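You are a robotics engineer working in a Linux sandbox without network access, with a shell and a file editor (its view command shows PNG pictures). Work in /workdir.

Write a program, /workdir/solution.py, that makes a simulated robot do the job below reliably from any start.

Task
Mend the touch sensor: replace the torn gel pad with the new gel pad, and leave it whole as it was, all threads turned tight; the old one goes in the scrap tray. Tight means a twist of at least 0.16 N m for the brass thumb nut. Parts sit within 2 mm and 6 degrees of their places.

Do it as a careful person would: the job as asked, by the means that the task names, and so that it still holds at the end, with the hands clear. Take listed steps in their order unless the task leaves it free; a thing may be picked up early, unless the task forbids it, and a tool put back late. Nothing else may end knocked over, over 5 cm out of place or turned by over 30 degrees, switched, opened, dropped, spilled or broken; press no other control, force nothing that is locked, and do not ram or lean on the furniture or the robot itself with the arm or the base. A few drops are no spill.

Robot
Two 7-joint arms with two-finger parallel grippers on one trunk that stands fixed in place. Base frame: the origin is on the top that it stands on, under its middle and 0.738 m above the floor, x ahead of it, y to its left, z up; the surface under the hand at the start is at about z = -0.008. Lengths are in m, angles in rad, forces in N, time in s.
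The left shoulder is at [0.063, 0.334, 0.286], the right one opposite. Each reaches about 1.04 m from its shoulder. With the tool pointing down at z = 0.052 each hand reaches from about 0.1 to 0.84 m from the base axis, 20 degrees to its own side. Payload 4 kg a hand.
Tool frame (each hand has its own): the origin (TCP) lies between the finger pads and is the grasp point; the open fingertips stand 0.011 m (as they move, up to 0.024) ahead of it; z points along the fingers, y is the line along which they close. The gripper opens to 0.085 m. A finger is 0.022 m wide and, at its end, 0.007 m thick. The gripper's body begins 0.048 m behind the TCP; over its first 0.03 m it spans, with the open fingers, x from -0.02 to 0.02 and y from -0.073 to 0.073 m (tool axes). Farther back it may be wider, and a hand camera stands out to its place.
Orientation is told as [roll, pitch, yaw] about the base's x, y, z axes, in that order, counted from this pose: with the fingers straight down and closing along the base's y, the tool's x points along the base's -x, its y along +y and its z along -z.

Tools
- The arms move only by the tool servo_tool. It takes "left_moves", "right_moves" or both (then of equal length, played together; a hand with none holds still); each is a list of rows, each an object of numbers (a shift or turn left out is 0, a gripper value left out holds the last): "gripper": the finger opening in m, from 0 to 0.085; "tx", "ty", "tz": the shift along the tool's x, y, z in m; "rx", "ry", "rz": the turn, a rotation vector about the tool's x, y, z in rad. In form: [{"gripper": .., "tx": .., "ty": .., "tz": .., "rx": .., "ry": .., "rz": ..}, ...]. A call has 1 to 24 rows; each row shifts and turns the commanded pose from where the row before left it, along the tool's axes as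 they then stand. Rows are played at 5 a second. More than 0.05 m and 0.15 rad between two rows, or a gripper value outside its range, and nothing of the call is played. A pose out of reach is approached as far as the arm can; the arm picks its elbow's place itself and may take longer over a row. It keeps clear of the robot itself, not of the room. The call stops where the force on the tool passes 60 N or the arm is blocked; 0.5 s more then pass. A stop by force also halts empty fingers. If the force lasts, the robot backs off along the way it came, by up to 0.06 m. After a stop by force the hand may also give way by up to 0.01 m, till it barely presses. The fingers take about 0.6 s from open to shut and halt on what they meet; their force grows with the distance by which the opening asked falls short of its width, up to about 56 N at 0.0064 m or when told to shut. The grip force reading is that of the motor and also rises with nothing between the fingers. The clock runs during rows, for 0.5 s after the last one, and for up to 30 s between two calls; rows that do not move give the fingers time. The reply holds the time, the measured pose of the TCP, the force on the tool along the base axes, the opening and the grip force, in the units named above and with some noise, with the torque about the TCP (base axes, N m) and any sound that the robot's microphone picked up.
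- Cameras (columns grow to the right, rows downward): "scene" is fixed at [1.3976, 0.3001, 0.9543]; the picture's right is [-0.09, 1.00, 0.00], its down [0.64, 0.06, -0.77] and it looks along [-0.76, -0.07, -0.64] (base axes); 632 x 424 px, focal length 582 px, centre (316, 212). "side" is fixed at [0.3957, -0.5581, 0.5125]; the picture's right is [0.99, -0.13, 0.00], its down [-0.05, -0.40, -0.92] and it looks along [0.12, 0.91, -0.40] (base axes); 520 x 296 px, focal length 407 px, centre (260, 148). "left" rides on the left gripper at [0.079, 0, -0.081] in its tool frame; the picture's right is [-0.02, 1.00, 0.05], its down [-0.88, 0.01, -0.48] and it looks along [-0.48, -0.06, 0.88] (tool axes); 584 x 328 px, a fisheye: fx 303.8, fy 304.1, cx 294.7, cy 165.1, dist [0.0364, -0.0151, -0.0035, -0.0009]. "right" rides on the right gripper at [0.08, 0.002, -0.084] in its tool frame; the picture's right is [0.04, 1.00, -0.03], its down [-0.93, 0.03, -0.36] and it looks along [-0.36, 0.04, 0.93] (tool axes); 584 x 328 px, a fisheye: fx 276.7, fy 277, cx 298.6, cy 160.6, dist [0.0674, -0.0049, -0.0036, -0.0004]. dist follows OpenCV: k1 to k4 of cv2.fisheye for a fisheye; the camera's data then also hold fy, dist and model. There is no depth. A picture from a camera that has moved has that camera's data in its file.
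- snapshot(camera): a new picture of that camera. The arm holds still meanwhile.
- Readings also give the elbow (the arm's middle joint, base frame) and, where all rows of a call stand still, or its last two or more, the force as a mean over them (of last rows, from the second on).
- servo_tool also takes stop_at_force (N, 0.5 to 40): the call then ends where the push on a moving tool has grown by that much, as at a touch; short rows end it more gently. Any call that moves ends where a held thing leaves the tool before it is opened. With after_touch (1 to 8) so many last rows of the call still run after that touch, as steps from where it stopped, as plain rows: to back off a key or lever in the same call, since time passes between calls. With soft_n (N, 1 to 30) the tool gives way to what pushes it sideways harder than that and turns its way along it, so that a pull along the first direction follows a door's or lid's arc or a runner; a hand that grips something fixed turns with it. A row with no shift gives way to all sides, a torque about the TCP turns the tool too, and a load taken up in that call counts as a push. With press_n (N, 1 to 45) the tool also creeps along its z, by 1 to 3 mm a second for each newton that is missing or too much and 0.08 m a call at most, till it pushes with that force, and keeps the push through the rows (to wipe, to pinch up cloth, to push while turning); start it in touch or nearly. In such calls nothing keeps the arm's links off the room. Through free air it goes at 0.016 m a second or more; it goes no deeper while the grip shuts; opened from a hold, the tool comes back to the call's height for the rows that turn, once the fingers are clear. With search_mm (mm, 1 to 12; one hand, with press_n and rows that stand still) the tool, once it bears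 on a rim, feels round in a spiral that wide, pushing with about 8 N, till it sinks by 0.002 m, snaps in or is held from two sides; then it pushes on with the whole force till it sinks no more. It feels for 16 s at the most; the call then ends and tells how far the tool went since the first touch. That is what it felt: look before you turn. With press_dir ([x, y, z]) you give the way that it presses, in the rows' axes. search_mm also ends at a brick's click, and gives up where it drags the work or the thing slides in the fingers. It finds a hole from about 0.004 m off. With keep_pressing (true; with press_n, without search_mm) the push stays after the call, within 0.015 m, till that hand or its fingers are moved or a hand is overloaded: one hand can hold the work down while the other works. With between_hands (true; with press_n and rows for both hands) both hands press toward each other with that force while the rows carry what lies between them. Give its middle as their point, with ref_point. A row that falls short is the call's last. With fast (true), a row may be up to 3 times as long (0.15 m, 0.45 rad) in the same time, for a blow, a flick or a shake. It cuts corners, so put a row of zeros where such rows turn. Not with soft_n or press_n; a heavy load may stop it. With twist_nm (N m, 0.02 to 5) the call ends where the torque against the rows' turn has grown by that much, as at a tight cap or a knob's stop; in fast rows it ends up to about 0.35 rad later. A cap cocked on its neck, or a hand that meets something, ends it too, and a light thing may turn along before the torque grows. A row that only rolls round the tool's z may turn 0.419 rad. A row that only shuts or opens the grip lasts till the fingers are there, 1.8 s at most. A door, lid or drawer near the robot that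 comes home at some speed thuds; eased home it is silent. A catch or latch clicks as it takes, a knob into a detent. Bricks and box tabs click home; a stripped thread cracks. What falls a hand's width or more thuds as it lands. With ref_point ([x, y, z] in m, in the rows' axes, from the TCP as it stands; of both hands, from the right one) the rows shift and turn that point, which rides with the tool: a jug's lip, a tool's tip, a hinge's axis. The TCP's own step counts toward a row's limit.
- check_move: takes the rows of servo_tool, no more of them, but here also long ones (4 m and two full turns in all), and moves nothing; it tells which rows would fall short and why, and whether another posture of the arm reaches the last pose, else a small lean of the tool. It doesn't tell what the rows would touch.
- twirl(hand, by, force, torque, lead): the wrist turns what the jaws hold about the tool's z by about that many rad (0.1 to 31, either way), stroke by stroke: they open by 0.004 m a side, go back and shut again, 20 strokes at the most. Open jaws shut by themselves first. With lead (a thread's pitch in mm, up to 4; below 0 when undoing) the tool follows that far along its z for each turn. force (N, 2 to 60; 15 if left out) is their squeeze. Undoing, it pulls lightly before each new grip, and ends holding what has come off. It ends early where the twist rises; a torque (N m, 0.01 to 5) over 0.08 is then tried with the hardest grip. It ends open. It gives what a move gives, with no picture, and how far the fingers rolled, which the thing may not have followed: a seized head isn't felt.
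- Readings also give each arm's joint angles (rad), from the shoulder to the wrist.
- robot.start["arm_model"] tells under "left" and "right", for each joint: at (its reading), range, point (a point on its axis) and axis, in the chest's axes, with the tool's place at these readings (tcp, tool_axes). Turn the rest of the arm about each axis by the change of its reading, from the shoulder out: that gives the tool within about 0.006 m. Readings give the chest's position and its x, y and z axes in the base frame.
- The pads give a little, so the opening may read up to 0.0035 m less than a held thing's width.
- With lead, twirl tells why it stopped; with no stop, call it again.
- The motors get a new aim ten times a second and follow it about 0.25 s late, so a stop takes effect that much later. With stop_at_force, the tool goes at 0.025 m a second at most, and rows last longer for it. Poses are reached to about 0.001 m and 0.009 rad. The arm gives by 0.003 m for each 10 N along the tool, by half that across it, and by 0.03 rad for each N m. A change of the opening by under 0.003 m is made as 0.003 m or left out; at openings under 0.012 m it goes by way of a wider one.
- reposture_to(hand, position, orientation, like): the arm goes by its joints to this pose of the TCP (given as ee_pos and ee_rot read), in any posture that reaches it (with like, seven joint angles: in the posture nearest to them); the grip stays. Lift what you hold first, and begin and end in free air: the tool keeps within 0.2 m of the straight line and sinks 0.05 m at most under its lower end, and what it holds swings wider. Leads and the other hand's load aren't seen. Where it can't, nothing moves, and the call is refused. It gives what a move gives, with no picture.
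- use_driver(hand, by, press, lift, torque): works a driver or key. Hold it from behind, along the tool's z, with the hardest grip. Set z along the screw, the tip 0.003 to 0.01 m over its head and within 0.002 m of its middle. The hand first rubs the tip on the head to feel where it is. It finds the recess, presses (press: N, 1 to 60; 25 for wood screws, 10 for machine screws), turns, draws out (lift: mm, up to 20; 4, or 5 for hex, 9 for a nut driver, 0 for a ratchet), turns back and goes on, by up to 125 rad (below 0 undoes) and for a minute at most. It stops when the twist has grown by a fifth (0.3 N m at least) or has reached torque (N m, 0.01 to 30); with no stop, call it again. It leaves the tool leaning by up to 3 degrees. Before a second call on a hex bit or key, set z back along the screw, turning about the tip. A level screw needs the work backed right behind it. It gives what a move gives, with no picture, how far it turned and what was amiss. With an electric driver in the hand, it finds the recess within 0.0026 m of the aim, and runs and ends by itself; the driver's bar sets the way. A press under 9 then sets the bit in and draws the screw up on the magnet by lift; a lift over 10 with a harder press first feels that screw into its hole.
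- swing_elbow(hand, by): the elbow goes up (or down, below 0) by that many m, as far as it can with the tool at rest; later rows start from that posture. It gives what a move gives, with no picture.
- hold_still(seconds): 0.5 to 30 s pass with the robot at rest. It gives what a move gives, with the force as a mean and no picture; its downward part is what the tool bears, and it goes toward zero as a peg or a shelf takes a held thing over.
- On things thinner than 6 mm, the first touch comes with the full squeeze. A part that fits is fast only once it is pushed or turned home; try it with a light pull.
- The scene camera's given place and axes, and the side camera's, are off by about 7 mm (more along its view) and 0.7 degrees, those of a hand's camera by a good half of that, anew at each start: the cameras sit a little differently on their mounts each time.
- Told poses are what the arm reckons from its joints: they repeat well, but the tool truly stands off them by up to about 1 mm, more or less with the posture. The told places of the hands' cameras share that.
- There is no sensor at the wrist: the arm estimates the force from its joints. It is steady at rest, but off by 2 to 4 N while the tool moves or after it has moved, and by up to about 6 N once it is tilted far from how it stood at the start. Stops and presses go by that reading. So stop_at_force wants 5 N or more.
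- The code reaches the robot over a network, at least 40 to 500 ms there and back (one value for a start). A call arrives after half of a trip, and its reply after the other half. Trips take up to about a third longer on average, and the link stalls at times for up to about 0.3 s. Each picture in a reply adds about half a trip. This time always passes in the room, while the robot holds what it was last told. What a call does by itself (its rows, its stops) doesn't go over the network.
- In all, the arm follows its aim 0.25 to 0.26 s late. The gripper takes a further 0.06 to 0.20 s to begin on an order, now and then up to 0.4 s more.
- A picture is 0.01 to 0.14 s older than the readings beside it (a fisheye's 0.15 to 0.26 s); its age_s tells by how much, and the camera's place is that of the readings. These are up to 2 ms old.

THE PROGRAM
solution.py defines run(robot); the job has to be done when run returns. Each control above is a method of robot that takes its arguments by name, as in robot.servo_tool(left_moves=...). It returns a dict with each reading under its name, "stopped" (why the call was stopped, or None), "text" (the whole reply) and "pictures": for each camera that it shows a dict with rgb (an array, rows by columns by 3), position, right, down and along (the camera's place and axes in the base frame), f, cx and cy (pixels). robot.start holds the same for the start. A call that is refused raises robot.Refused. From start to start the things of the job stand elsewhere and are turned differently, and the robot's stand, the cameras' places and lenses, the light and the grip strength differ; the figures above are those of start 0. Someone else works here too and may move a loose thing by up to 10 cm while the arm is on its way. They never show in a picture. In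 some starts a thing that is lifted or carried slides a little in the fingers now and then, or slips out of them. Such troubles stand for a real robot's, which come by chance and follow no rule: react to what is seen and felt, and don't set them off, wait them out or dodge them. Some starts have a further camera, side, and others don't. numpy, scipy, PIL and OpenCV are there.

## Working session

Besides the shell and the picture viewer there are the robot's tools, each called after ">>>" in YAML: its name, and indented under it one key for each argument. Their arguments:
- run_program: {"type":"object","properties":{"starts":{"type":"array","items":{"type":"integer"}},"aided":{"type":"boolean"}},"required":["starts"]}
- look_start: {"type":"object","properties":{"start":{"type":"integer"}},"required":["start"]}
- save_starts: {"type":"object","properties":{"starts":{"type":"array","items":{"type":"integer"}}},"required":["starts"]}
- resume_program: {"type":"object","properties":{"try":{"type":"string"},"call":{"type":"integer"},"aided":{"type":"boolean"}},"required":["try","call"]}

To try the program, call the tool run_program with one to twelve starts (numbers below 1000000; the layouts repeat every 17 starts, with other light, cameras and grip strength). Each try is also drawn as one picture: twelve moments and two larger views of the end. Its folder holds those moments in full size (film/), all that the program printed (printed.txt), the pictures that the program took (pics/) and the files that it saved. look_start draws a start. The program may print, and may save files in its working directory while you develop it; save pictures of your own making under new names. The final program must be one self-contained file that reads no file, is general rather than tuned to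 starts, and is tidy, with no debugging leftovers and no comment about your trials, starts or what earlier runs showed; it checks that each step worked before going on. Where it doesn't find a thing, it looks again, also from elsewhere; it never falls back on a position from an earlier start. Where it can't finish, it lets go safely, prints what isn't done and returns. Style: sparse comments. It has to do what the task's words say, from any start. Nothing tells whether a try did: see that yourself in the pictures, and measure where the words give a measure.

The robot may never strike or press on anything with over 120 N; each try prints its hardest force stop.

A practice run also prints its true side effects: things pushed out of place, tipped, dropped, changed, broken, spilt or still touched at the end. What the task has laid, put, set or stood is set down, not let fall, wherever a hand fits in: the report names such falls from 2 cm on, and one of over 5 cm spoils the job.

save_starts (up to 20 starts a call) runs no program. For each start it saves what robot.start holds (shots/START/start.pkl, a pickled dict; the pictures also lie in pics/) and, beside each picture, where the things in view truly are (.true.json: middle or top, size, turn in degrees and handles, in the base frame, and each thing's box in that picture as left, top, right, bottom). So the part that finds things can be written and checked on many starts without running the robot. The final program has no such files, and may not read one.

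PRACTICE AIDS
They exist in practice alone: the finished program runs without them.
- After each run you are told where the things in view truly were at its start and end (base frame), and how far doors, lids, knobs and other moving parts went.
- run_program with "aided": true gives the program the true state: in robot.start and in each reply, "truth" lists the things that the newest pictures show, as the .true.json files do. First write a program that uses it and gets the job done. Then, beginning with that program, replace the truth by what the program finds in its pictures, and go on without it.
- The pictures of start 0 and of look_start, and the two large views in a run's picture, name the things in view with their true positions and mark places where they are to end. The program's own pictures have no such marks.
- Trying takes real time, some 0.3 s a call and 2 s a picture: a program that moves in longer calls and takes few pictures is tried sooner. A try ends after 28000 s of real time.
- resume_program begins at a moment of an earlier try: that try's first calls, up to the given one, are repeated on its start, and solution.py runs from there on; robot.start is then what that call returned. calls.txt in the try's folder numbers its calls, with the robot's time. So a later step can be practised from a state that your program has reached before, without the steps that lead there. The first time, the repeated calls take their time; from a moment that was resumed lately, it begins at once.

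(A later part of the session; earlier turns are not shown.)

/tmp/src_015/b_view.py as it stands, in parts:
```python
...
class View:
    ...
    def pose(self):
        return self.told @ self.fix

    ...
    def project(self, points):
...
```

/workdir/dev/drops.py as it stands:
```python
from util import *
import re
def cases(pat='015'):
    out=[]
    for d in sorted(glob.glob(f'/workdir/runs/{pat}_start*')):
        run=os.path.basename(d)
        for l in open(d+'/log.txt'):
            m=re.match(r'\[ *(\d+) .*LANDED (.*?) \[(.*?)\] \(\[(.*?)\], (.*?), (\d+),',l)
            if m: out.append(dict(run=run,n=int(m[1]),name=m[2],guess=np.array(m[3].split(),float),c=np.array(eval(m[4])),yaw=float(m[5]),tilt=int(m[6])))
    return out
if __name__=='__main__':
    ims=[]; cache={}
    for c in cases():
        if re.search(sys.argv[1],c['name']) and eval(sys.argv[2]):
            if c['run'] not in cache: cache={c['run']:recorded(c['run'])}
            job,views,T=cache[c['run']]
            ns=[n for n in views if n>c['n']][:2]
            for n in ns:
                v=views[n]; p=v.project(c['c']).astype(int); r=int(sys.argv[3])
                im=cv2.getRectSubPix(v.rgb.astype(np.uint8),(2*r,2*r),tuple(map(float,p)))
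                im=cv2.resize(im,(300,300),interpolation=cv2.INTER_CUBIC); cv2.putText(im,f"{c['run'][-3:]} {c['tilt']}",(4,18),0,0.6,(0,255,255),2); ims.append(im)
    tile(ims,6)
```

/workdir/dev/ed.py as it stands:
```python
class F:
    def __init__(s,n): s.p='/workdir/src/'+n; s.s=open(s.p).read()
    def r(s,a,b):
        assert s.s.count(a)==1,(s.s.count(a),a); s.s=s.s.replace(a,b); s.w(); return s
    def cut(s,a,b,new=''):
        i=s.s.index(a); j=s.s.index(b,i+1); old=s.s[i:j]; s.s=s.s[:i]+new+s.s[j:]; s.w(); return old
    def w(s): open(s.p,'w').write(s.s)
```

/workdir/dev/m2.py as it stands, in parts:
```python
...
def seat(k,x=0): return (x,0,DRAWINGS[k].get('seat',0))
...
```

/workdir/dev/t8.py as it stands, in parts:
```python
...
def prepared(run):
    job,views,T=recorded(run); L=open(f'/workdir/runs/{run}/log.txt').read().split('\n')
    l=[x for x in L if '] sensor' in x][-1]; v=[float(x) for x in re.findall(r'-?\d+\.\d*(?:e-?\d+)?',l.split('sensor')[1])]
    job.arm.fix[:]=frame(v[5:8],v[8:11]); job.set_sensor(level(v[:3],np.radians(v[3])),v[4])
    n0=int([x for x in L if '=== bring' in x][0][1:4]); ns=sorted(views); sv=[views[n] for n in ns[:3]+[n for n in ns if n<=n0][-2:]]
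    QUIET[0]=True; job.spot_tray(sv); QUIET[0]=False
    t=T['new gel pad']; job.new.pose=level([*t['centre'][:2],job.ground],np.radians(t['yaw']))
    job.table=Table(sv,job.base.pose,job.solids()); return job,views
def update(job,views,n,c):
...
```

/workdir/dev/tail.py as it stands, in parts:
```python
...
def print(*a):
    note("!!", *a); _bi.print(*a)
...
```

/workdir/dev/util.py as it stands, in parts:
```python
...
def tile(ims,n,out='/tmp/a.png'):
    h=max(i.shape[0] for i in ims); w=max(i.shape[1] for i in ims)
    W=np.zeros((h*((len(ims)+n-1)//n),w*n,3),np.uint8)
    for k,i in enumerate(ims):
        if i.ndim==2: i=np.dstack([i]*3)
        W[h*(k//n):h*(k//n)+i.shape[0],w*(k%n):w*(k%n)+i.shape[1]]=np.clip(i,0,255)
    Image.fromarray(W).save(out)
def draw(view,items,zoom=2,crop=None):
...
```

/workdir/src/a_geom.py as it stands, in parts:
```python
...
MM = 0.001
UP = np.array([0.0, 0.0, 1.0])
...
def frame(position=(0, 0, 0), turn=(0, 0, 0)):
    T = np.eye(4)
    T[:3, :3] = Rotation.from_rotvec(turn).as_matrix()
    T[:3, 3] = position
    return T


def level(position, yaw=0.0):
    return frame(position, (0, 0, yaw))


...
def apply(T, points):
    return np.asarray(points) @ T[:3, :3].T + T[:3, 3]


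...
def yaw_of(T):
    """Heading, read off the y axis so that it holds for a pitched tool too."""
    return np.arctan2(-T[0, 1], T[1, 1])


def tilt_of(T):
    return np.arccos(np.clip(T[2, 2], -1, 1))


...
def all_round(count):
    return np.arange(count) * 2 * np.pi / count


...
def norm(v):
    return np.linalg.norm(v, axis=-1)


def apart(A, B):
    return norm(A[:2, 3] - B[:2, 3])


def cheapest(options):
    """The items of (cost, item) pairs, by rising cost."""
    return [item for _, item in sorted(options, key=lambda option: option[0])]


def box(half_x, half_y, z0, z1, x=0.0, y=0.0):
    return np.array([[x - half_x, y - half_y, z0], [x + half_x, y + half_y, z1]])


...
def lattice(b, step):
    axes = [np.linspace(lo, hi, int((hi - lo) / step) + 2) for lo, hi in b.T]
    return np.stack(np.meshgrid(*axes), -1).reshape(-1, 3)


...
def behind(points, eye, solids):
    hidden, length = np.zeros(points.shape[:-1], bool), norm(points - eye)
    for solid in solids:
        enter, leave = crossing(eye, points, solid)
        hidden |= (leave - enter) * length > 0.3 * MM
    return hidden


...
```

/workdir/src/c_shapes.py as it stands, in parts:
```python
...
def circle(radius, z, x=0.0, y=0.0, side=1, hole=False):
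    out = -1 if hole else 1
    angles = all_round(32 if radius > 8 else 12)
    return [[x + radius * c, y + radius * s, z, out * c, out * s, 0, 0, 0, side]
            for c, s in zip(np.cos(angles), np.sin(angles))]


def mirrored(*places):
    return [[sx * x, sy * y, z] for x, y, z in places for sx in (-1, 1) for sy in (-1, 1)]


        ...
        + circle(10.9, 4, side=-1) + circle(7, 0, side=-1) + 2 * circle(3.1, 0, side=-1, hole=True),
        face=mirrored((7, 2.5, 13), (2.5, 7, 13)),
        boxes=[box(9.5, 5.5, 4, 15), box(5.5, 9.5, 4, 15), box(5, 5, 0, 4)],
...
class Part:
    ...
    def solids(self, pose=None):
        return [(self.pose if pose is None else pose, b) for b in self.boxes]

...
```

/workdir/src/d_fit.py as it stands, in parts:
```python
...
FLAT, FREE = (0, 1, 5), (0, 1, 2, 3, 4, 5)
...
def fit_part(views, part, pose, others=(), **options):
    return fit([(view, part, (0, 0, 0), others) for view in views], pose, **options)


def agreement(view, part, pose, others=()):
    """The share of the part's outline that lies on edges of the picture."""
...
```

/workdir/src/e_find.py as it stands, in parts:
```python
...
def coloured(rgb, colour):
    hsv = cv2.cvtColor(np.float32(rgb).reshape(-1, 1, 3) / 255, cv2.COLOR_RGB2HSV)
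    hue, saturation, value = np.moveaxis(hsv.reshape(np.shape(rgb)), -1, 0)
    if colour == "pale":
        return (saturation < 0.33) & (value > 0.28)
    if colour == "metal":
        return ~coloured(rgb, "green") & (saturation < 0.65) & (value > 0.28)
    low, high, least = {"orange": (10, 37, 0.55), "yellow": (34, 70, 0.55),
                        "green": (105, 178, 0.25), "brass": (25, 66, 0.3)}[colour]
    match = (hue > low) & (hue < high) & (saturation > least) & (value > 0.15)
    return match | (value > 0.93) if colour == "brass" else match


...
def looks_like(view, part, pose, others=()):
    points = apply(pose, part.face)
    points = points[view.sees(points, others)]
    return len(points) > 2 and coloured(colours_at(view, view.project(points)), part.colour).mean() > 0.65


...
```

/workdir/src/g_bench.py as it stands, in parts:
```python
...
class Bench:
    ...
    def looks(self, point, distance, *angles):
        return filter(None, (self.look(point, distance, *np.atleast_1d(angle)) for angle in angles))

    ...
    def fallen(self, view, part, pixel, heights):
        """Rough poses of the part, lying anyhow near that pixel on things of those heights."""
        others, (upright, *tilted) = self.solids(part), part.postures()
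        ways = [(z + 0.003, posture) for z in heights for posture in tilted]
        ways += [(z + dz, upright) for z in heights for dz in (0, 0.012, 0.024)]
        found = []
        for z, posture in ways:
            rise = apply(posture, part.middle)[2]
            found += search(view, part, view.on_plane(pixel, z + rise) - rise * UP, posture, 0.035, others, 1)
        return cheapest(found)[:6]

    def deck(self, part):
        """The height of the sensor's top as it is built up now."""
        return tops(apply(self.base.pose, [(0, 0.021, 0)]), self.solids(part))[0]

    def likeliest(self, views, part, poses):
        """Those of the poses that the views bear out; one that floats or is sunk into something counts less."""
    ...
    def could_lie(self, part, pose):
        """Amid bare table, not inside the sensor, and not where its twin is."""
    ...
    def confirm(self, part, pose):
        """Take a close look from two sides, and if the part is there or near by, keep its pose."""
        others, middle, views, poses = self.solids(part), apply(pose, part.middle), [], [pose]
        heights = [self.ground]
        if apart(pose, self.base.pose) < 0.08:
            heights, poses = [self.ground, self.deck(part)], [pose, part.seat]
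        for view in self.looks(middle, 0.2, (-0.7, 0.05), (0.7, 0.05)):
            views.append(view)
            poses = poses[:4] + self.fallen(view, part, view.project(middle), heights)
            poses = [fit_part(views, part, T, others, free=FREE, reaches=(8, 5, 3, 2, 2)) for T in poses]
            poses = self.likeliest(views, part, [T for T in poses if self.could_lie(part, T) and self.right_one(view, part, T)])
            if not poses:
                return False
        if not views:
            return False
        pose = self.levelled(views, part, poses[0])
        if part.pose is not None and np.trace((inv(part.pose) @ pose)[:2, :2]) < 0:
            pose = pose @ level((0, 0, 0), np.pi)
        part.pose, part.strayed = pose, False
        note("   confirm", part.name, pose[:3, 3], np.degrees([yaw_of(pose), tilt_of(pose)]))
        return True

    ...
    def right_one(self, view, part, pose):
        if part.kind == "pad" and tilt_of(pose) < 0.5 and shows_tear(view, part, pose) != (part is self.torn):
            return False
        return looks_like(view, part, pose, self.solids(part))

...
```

```bash
cd /workdir/dev && python3 - <<'E'
from ed import F
c=F('c_shapes.py')
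c.r('''def windowed(''','''def barrel(radius, *heights):
    """Edge samples between the narrow facets of a round wall."""
    def out(angle):
        return np.array([np.cos(angle), np.sin(angle), 0])

    return [[*radius * out(a) + z * UP, *out(a - np.pi / 24), *out(a + np.pi / 24)] for a in all_round(24) for z in heights]


def windowed(''')
c.r('''        + circle(10.9, 4, side=-1) + circle(7, 0, side=-1) + 2 * circle(3.1, 0, side=-1, hole=True),''',
'''        + barrel(10.9, *np.linspace(5.5, 13.5, 8)) + circle(10.9, 4, side=-1)
        + barrel(7, 1, 2, 3) + circle(7, 0, side=-1) + 2 * circle(3.1, 0, side=-1, hole=True),''')
c.r('''        for key in ("size"''','''        self.tangents /= norm(self.tangents)[:, None]
        self.sharp = (self.walls * self.caps).sum(1) < 0.5
        for key in ("size"''')
d=F('d_fit.py')
d.r('''    return np.flatnonzero((np.maximum(wall, cap) > 0) & (abs(along) < 0.85) & ~behind(points, eye, part.solids(pose)))''',
'''    shown = (wall * cap < 0) | (part.sharp & (np.minimum(wall, cap) >= 0))
    return np.flatnonzero(shown & (abs(along) < 0.85) & ~behind(points, eye, part.solids(pose)))''')
d.r('0.2 * len(part.points))','0.2 * part.sharp.sum())')
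g=F('g_bench.py')
g.r('''            doubt = np.clip((abs(air) - MM) * (40 if len(views) > 1 else 5), 0, 0.2) + 0.04 * (tilt_of(pose) > 0.3)
''','''            doubt = 0.04 * (tilt_of(pose) > 0.3)
            if doubt or apart(pose, part.seat) > 3 * MM:
                doubt += np.clip((abs(air) - MM) * (40 if len(views) > 1 else 5), 0, 0.2)
''')
g.r('''> 4.5 * MM:
            return pose''','''> 9 * MM:
            return pose''')
g.r('''        heights = [z for z in (self.ground, part.seat[2, 3], pose[2, 3]) if abs(z - pose[2, 3]) < 2 * MM]
        flat = (fit_part(views, part, level([*pose[:2, 3], z], yaw_of(pose)), others) for z in heights)''',
'''        x, y, foot = apply(pose, part.middle) - part.middle
        heights = [z for z in (self.ground, part.seat[2, 3], foot) if abs(z - foot) < 2 * MM]
        flat = (fit_part(views, part, level((x, y, z), yaw_of(pose)), others) for z in heights)''')
E
export OMP_NUM_THREADS=1 OPENBLAS_NUM_THREADS=1; (timeout 570 python3 t8.py 'nut' True /tmp/a.png > /tmp/o1 2>&1 &  timeout 570 python3 t8.py 'plate|ring' True /tmp/b.png > /tmp/o2 2>&1; wait); cat /tmp/o1 /tmp/o2
```

```text
107 first thumb nut 90 ranks [1] confirm True [-0.5 -0.3  0.6] 89 [0.94, 0.76] 1+2s
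107 second thumb nut 90 ranks [0] confirm True [-2.5 -0.6  1.4] 104 [0.68, 0.7] 1+1s
108 second thumb nut 0 ranks [0] confirm True [-0.4 -0.1 -0.5] 0 [0.92, 0.92] 1+1s
109 first thumb nut 0 ranks [0] confirm True [-0.2  0.6 -0.1] 0 [0.92, 0.97] 1+2s
109 second thumb nut 0 ranks [0] confirm True [-0.3  0.2  0.3] 0 [0.99, 0.96] 1+1s
110 first thumb nut 180 ranks [0] confirm True [-1.1 -0.2  0.5] 172 [0.95, 0.88] 1+1s
110 second thumb nut 180 ranks [0] confirm True [-0.8 -1.2  1. ] 172 [0.9, 0.88] 1+1s
111 first thumb nut 90 ranks [0] confirm True [-0.7  6.8 -1.9] 103 [0.6, 0.61] 1+1s
112 first thumb nut 90 ranks [1] confirm True [-0.3  3.1 -4. ] 0 [0.52, 0.55] 1+1s
112 second thumb nut 0 ranks [0] confirm True [ 0.2 -0.5  0.3] 0 [0.86, 0.94] 1+1s
115 first thumb nut 0 ranks [0] confirm True [ 0.3  0.1 -0.4] 0 [0.86, 0.92] 1+1s
115 second thumb nut 180 ranks [0] confirm True [-0.1  0.  -0.5] 177 [0.85, 0.91] 1+1s
116 first thumb nut 0 ranks [0] confirm True [ 0.4 -0.2  0.4] 0 [0.9, 0.91] 1+1s
116 second thumb nut 0 ranks [0] confirm True [ 0.8 -0.1  0.3] 0 [0.92, 0.95] 1+1s
117 first thumb nut 0 ranks [0] confirm True [-0.1  0.2 -0.8] 0 [0.9, 0.94] 1+1s
118 second thumb nut 0 ranks [0] confirm True [-1.  -0.4 -1.4] 0 [0.92, 0.87] 1+1s
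107 clamp plate 180 ranks [0] confirm True [-0.7 -0.1 -0.2] 0 [1.0, 1.0] 3+1s
107 light ring 14 ranks [0] confirm True [-0.2 -0.   0.4] 15 [0.95, 0.93] 2+3s
108 clamp plate 11 ranks [0] confirm True [ 0.5 -0.4  0.6] 11 [1.0, 0.98] 2+1s
108 light ring 167 ranks [0] confirm True [ 0.3 -0.7  1.3] 13 [0.93, 0.93] 2+1s
109 clamp plate 0 ranks [0] confirm True [-0.2  1.  -0.5] 0 [0.99, 1.0] 3+1s
109 light ring 0 ranks [0] confirm True [ 0.8  0.8 -0. ] 0 [0.89, 0.89] 2+1s
110 clamp plate 0 ranks [0] confirm True [-0.7 -0.9 -0.1] 0 [1.0, 1.0] 2+1s
110 light ring 0 ranks [0] confirm True [ 0.2 -1.3  0.4] 0 [0.95, 0.93] 2+3s
111 clamp plate 168 ranks [0] confirm True [ 0.5 -0.   0.8] 12 [1.0, 0.98] 3+1s
111 light ring 0 ranks [0] confirm True [ 0.5 -0.4 -0.4] 0 [0.88, 0.96] 2+1s
112 clamp plate 0 ranks [0] confirm True [-0.4 -0.2 -0.7] 0 [0.96, 0.97] 3+1s
113 clamp plate 11 ranks [0] confirm True [0.1 0.1 0.6] 11 [0.99, 0.99] 3+1s
115 clamp plate 57 ranks [8] confirm True [0.6 0.2 1.4] 57 [0.93, 0.96] 3+1s
115 light ring 36 ranks [0] confirm True [ 1.  -0.1  1.2] 37 [0.93, 0.94] 2+1s
116 clamp plate 0 ranks [0] confirm True [1.1 0.1 0.9] 0 [0.85, 0.97] 2+2s
116 light ring 0 ranks [None, None, None] confirm False [ 1.4 -0.3  0.4] 0 [0.15, 0.27] 4+2s
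117 light ring 0 ranks [0] confirm True [-0.5  0.3 -0.9] 0 [0.92, 0.93] 2+1s
118 clamp plate 0 ranks [0] confirm True [-0.3 -0.6 -1.8] 0 [1.0, 1.0] 3+1s
118 light ring 174 ranks [0] confirm True [-0.4 -0.1 -0.5] 0 [0.81, 0.93] 2+1s
```

View /tmp/a.png

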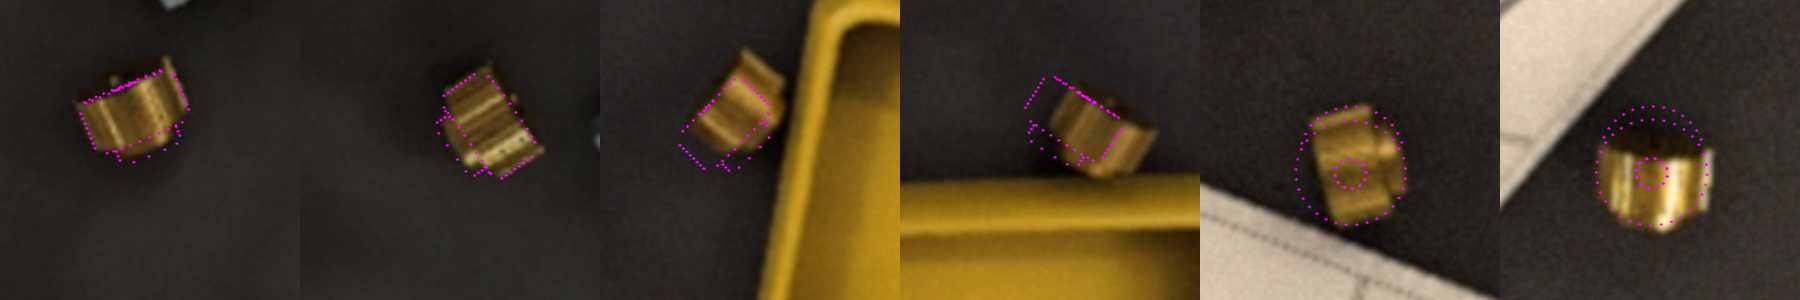

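```bash
cd /workdir/dev && python3 - <<'E'
from ed import F
e=F('e_find.py')
e.r('len(index) // 36','len(index) // 50')
g=F('g_bench.py')
g.r('posture, 0.035, others, 1)','posture, 0.035, others, 3)')
g.r('return cheapest(found)[:6]','return cheapest(found)[:10]')
g.r('others, free=FREE, reaches=(8, 5, 3, 2, 2)) for T in poses]','others, free=FREE, reaches=(4, 3, 2, 2, 2)) for T in poses]')
E
export OMP_NUM_THREADS=1 OPENBLAS_NUM_THREADS=1; timeout 570 python3 t8.py 'nut' 'c["tilt"]==90' /tmp/a.png v 2>&1 | cut -c1-250
```

```text
   likeliest 1 first thumb nut [((0.89), ([0.4736, 0.3162, 0.0751]), 1), ((0.83), ([0.4732, 0.3149, 0.0663]), 3), ((0.63), ([0.5175, 0.2582, 0.0116]), 18)]
   likeliest 1 first thumb nut [((0.88), ([ 0.5115,  0.2595, -0.0033]), 89), ((0.82), ([0.512 , 0.2587, 0.0012]), 88), ((0.6), ([ 0.511 ,  0.2643, -0.0086]), 88)]
   likeliest 2 first thumb nut [((0.7), ([0.5127, 0.2578, 0.0057]), 88), ((0.53), ([0.5146, 0.2603, 0.0038]), 8), ((0.48), ([0.5112, 0.2554, 0.0078]), 105)]
   confirm first thumb nut [0.5074 0.2523 0.0054] [45.8839 88.1654]
107 first thumb nut 90 ranks [2] confirm True [-0.3 -0.2  0.7] 88 [0.94, 0.76] 1+2s
   likeliest 1 second thumb nut [((0.9), ([0.5311, 0.5137, 0.0064]), 87), ((0.55), ([0.5324, 0.5165, 0.0014]), 0), ((0.51), ([ 0.5373,  0.5294, -0.0246]), 14)]
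   likeliest 1 second thumb nut [((0.61), ([ 0.5277,  0.5169, -0.0077]), 90), ((0.58), ([0.5312, 0.5144, 0.0028]), 19), ((0.57), ([ 0.5301,  0.5149, -0.001 ]), 16)]
   likeliest 2 second thumb nut [((0.59), ([0.5321, 0.5142, 0.0039]), 15), ((0.57), ([0.5318, 0.5113, 0.0045]), 94), ((0.55), ([0.5291, 0.5144, 0.0072]), 100)]
   confirm second thumb nut [ 0.5335  0.5141 -0.0036] [-1.0233  0.    ]
107 second thumb nut 90 ranks [0] confirm True [ 2.5 -0.9 -2.1] 0 [0.5, 0.52] 1+1s
   likeliest 1 first thumb nut [((0.87), ([0.5873, 0.1582, 0.0116]), 93), ((0.86), ([0.6801, 0.37  , 0.0659]), 4), ((0.62), ([0.5642, 0.1367, 0.0076]), 107)]
   likeliest 1 first thumb nut [((0.62), ([ 0.5851,  0.1623, -0.0027]), 101), ((0.61), ([ 0.5813,  0.1597, -0.0196]), 100), ((0.57), ([0.565 , 0.1474, 0.0204]), 100)]
   likeliest 2 first thumb nut [((0.49), ([ 0.5853,  0.1618, -0.0007]), 103), ((0.44), ([0.5841, 0.1551, 0.0029]), 105), ((0.28), ([0.5842, 0.1544, 0.0039]), 84)]
   confirm first thumb nut [0.5787 0.1638 0.0009] [-15.3637 102.946 ]
111 first thumb nut 90 ranks [0] confirm True [-0.7  6.8 -1.7] 103 [0.56, 0.6] 1+1s
   likeliest 1 first thumb nut [((0.75), ([0.46  , 0.5657, 0.0202]), 71), ((0.75), ([0.4598, 0.5661, 0.0189]), 71), ((0.7), ([0.6454, 0.4586, 0.0168]), 100)]
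   likeliest 1 first thumb nut [((0.89), ([0.4589, 0.5673, 0.0124]), 87), ((0.89), ([0.4589, 0.5673, 0.0124]), 87), ((0.57), ([ 0.4498,  0.5704, -0.0048]), 16)]
   likeliest 2 first thumb nut [((0.52), ([0.4576, 0.5713, 0.0053]), 17), ((0.51), ([0.4577, 0.571 , 0.0048]), 15)]
   confirm first thumb nut [ 0.4567  0.5712 -0.0028] [26.9499  0.    ]
112 first thumb nut 90 ranks [0] confirm True [-0.3  4.2 -1.7] 0 [0.4, 0.56] 1+1s
```

```bash
cd /workdir/dev && cat > t9.py <<'E'
from t8 import *
last=None; ims=[]
for c in cases():
    if 'nut' not in c['name'] or c['tilt']!=90: continue
    if c['run']!=last: job,views=prepared(c['run']); last=c['run']
    part=update(job,views,c['n'],c); near=[views[n] for n in sorted(views) if n>c['n']][:3]
    Ts=[level(c['c']+d,y)@frame(turn=(0,np.pi/2,0))@frame(-part.middle) for y in all_round(72) for d in lattice(box(MM,MM,0,0),0.0011)[::2]]
    T=max(Ts,key=lambda T:sum(agreement(v,part,T) for v in near))
    print([round(float(agreement(v,part,T)),2) for v in near],[looks_like(v,part,T) for v in near])
    for reaches in((2,2),(4,3,2,2,2)):
        U=fit_part(near[:2],part,T,free=FREE,reaches=reaches); print('   ',[round(float(agreement(v,part,U)),2) for v in near],(apply(U,part.middle)-c['c'])/MM,np.degrees(tilt_of(U)))
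    for v in near:
        v.rgb=255*(v.rgb/255)**0.6
    ims+=[draw(v,[(part,T,[])],5,300) for v in near]
tile(ims,6)
E
python3 t9.py
```

```text
[0.9, 0.76, 0.83] [np.True_, np.True_, np.False_]
    [0.95, 0.78, 0.72] [-0.4521 -0.2865  0.7079] 88.84012740755219
    [0.95, 0.74, 0.69] [-0.3375 -0.2135  0.8113] 88.1633105211937
[0.71, 0.78, 0.76] [np.False_, np.True_, np.True_]
    [0.8, 0.8, 0.71] [-0.6984 -0.1448 -0.6151] 90.36562718560677
    [0.78, 0.76, 0.82] [-0.4197 -0.7157  0.6585] 90.509126690298
[0.61, 0.73, 0.81] [np.True_, np.True_, np.True_]
    [0.66, 0.69, 0.88] [ 0.1951 -0.2784  1.7444] 92.1258324416281
    [0.75, 0.75, 0.52] [-1.6565  0.1596  1.2299] 103.21138687579464
[0.74, 0.64, 0.74] [np.True_, np.True_, np.True_]
    [0.91, 0.6, 0.61] [0.1594 0.5023 0.4779] 88.02030980818925
    [0.9, 0.62, 0.64] [0.6115 0.5623 0.9822] 88.082630925509
```

View /tmp/a.png

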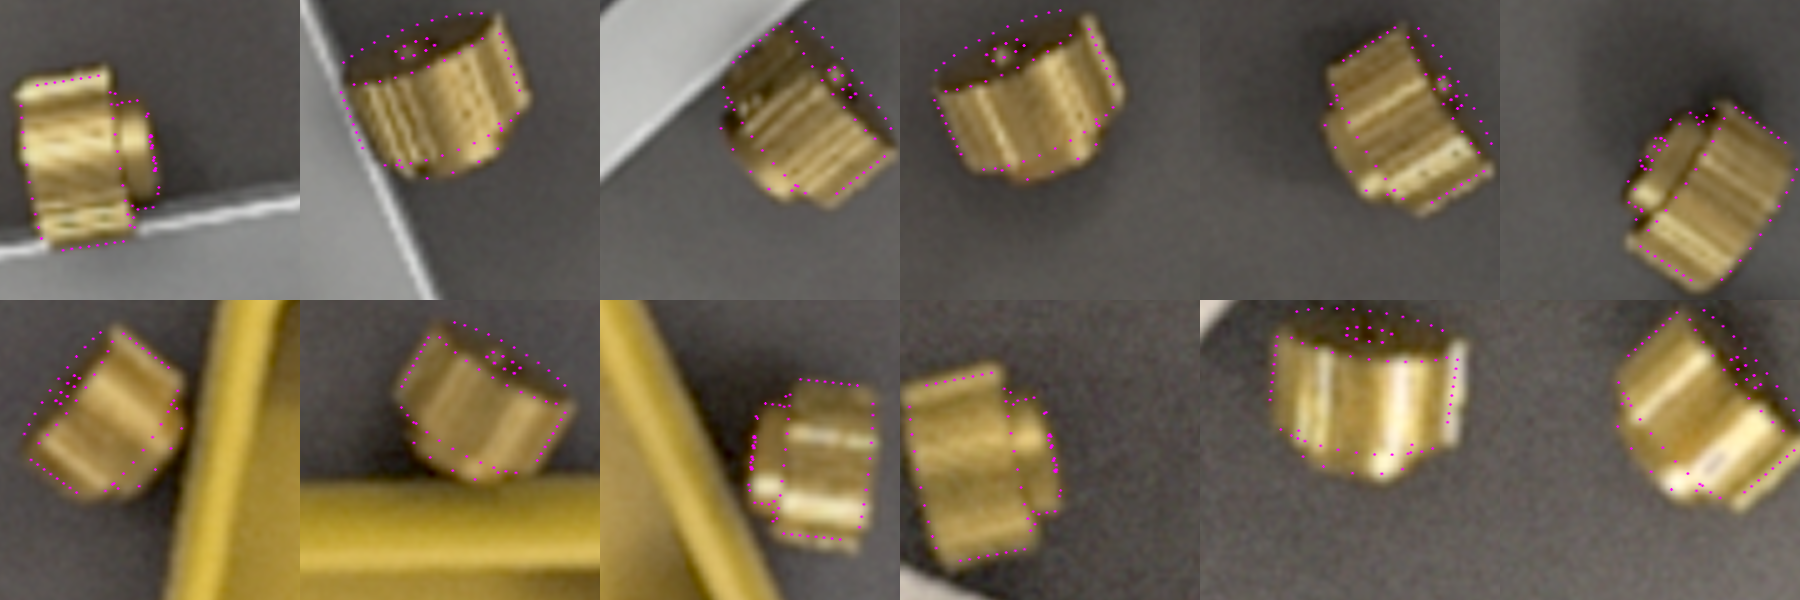

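```bash
cd /workdir/dev && python3 - <<'E'
from ed import F
c=F('c_shapes.py')
c.r('mirrored((7, 2.5, 13), (2.5, 7, 13))','mirrored((7, 2.5, 11), (2.5, 7, 11))')
c.r('barrel(10.9, *np','barrel(11.2, *np')
e=F('e_find.py')
e.r('(saturation > least) & (value > 0.15)','(saturation > least) & (value > 0.1)')
g=F('g_bench.py')
g.r('ways = [(z + 0.003, posture) for z in heights for posture in tilted]\n        ways += [(z + dz, upright) for z in heights for dz in (0, 0.012, 0.024)]',
'ways = [*itertools.product(heights, tilted), *((z + dz, upright) for z in heights for dz in (0, 0.012, 0.024))]')
g.cut('        others, middle, views, poses = self.solids(part)','        if not views:','''        others, middle = self.solids(part), apply(pose, part.middle)
        views, rough, heights = [], [pose], [self.ground]
        if apart(pose, self.base.pose) < 0.1:
            rough += [part.seat]
            heights += [self.ground + self.base.boxes[0, 1, 2], self.deck(part)]
        for view in self.looks(middle, 0.2, (-0.7, 0.05), (0.7, 0.05)):
            views.append(view)
            rough += self.fallen(view, part, view.project(middle), heights)
            poses = (fit_part(views, part, T, others, free=FREE, reaches=(4, 3, 2, 2)) for T in rough)
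            poses = [T for T in poses if self.could_lie(part, T) and self.right_one(view, part, T)]
            poses = self.likeliest(views, part, poses)
            if not poses:
                return False
''')
E
export OMP_NUM_THREADS=1 OPENBLAS_NUM_THREADS=1; (timeout 570 python3 t8.py 'nut|plate|ring' True /tmp/a.png > /tmp/o1 2>&1 &  timeout 570 python3 t8.py 'pad|hood' True /tmp/b.png > /tmp/o2 2>&1; wait); cat /tmp/o1 /tmp/o2
```

```text
107 first thumb nut 90 ranks [3] confirm True [-0.6 -0.3  0.4] 89 [0.94, 0.79] 1+3s
107 second thumb nut 90 ranks [0] confirm True [-2.  -0.6  0.2] 99 [0.65, 0.88] 1+1s
107 clamp plate 180 ranks [0] confirm True [-0.7 -0.1 -0.2] 0 [1.0, 1.0] 3+2s
107 light ring 14 ranks [0] confirm True [-0.2 -0.   0.3] 15 [0.95, 0.93] 2+5s
108 second thumb nut 0 ranks [0] confirm True [-0.4 -0.1 -0.5] 0 [0.92, 0.93] 1+3s
108 clamp plate 11 ranks [0] confirm True [ 0.5 -0.4  0.6] 11 [1.0, 0.98] 3+2s
108 light ring 167 ranks [0] confirm True [ 0.3 -0.7  1.3] 13 [0.93, 0.93] 2+5s
109 first thumb nut 0 ranks [0] confirm True [-0.2  0.6  0. ] 0 [0.92, 0.97] 1+3s
109 second thumb nut 0 ranks [0] confirm True [-0.3  0.2  0.3] 0 [0.94, 0.98] 1+2s
109 clamp plate 0 ranks [0] confirm True [-0.2  1.  -0.5] 0 [0.99, 1.0] 3+2s
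109 light ring 0 ranks [0] confirm True [ 0.8  0.8 -0. ] 0 [0.89, 0.89] 2+2s
110 first thumb nut 180 ranks [0] confirm True [-1.1 -0.2  0.5] 172 [0.95, 0.88] 1+1s
110 second thumb nut 180 ranks [0] confirm True [-0.8 -1.2  1. ] 173 [0.89, 0.89] 1+1s
110 clamp plate 0 ranks [0] confirm True [-0.7 -0.9 -0.2] 0 [1.0, 1.0] 2+2s
110 light ring 0 ranks [0] confirm True [ 0.2 -1.3  0.8] 0 [0.96, 0.94] 2+5s
111 first thumb nut 90 ranks [0] confirm True [-1.6  0.4  2.2] 104 [0.77, 0.84] 1+1s
111 clamp plate 168 ranks [0] confirm True [ 0.5 -0.   0.8] 12 [1.0, 0.98] 4+5s
111 light ring 0 ranks [0] confirm True [ 0.5 -0.4 -0.4] 0 [0.88, 0.96] 2+2s
112 first thumb nut 90 ranks [0] confirm True [0.6 0.5 1. ] 88 [0.92, 0.7] 1+1s
112 second thumb nut 0 ranks [0] confirm True [ 0.2 -0.5  0.3] 0 [0.86, 0.94] 1+2s
112 clamp plate 0 ranks [0] confirm True [-0.4 -0.2 -0.7] 0 [0.96, 0.97] 3+2s
113 clamp plate 11 ranks [0] confirm True [0.1 0.1 0.6] 11 [0.99, 0.99] 4+5s
115 first thumb nut 0 ranks [0] confirm True [ 0.3  0.1 -0.4] 0 [0.89, 0.91] 1+1s
115 second thumb nut 180 ranks [0] confirm True [-0.1  0.1 -0.5] 177 [0.85, 0.9] 1+3s
115 clamp plate 57 ranks [18] confirm True [0.5 0.2 1.3] 57 [0.93, 0.96] 4+2s
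115 light ring 36 ranks [0] confirm True [ 1.  -0.1  1.2] 37 [0.93, 0.94] 2+2s
116 first thumb nut 0 ranks [0] confirm True [ 0.4 -0.2  0.3] 0 [0.93, 0.93] 1+2s
116 second thumb nut 0 ranks [0] confirm True [ 0.8 -0.   0.3] 0 [0.92, 0.95] 1+2s
116 clamp plate 0 ranks [0] confirm True [1.1 0.1 0.9] 0 [0.85, 0.97] 3+4s
116 light ring 0 ranks [None, None, None] confirm False [ 1.4 -0.3  0.4] 0 [0.15, 0.27] 5+3s
117 first thumb nut 0 ranks [0] confirm True [-0.   0.2 -0.8] 0 [0.9, 0.94] 1+1s
117 light ring 0 ranks [0] confirm True [-0.5  0.3 -0.9] 0 [0.92, 0.93] 2+2s
118 second thumb nut 0 ranks [0] confirm True [-1.  -0.4 -1.4] 0 [0.92, 0.87] 1+1s
118 clamp plate 0 ranks [0] confirm True [-0.3 -0.6 -1.8] 0 [1.0, 1.0] 4+2s
118 light ring 174 ranks [0] confirm True [-0.4 -0.1 -0.5] 0 [0.81, 0.93] 2+2s
107 torn gel pad 0 ranks [0] confirm True [-0.2 -0.7 -0.2] 5 [0.91, 0.88] 5+3s
107 new gel pad 0 ranks [0] confirm True [-0.9 -0.4 -0.1] 0 [0.87, 0.99] 4+3s
107 dust hood 0 ranks [0] confirm True [-0.5 -0.5 -0.9] 0 [0.91, 0.77] 3+2s
108 torn gel pad 111 ranks [None, 2] confirm True [ 0.2 -0.5 -0.4] 110 [0.94, 0.89] 7+3s
108 new gel pad 0 ranks [0] confirm True [ 0.6 -0.6  0.8] 0 [0.9, 1.0] 2+7s
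108 dust hood 53 ranks [1] confirm True [-0.1 -0.2  0.7] 53 [0.99, 1.0] 2+4s
110 torn gel pad 0 ranks [0] confirm False [-0.7 -1.   0.1] 0 [0.18, 0.43] 4+8s
110 new gel pad 0 ranks [0] confirm True [-0.  -1.2 -0.5] 0 [0.89, 0.81] 4+3s
110 dust hood 144 ranks [0] confirm True [-11.2  -4.   15.8] 36 [0.98, 0.99] 2+2s
111 torn gel pad 0 ranks [None, 0] confirm True [ 0.7 -0.4 -0.3] 0 [0.84, 0.93] 6+3s
111 new gel pad 0 ranks [0] confirm True [1.3 1.3 1.9] 7 [0.87, 0.9] 5+3s
111 dust hood 165 ranks [0] confirm False [ 76.3 -53.2  52.1] 0 [0.06, 0.17] 3+2s
115 torn gel pad 0 ranks [0] confirm True [ 0.5 -0.5  2.1] 0 [0.73, 0.81] 2+8s
115 new gel pad 0 ranks [0] confirm True [ 0.8 -0.7 -0.6] 0 [0.79, 0.86] 3+3s
115 dust hood 7 ranks [0] confirm True [ 0.9 -0.3  0.6] 6 [0.95, 1.0] 3+2s
116 torn gel pad 0 ranks [11] confirm True [28.5 20.4 24.8] 37 [0.51, 0.56] 3+8s
116 new gel pad 0 ranks [0] confirm True [ 0.4 -0.7 -0.8] 0 [1.0, 0.99] 3+3s
117 torn gel pad 180 ranks [0] confirm True [ 0.1  0.3 -0.5] 178 [0.95, 0.98] 5+3s
117 new gel pad 132 ranks [0] confirm True [-0.7 -0.1 -1.5] 132 [1.0, 0.92] 4+3s
118 torn gel pad 90 ranks [0] confirm True [-0.7 -1.  -1.4] 91 [0.88, 0.9] 4+3s
118 new gel pad 180 ranks [0] confirm True [-0.5 -0.9 -1.5] 178 [0.83, 0.92] 4+7s
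118 dust hood 39 ranks [0] confirm True [-0.4 -0.5 -0.4] 39 [1.0, 0.93] 2+4s
```

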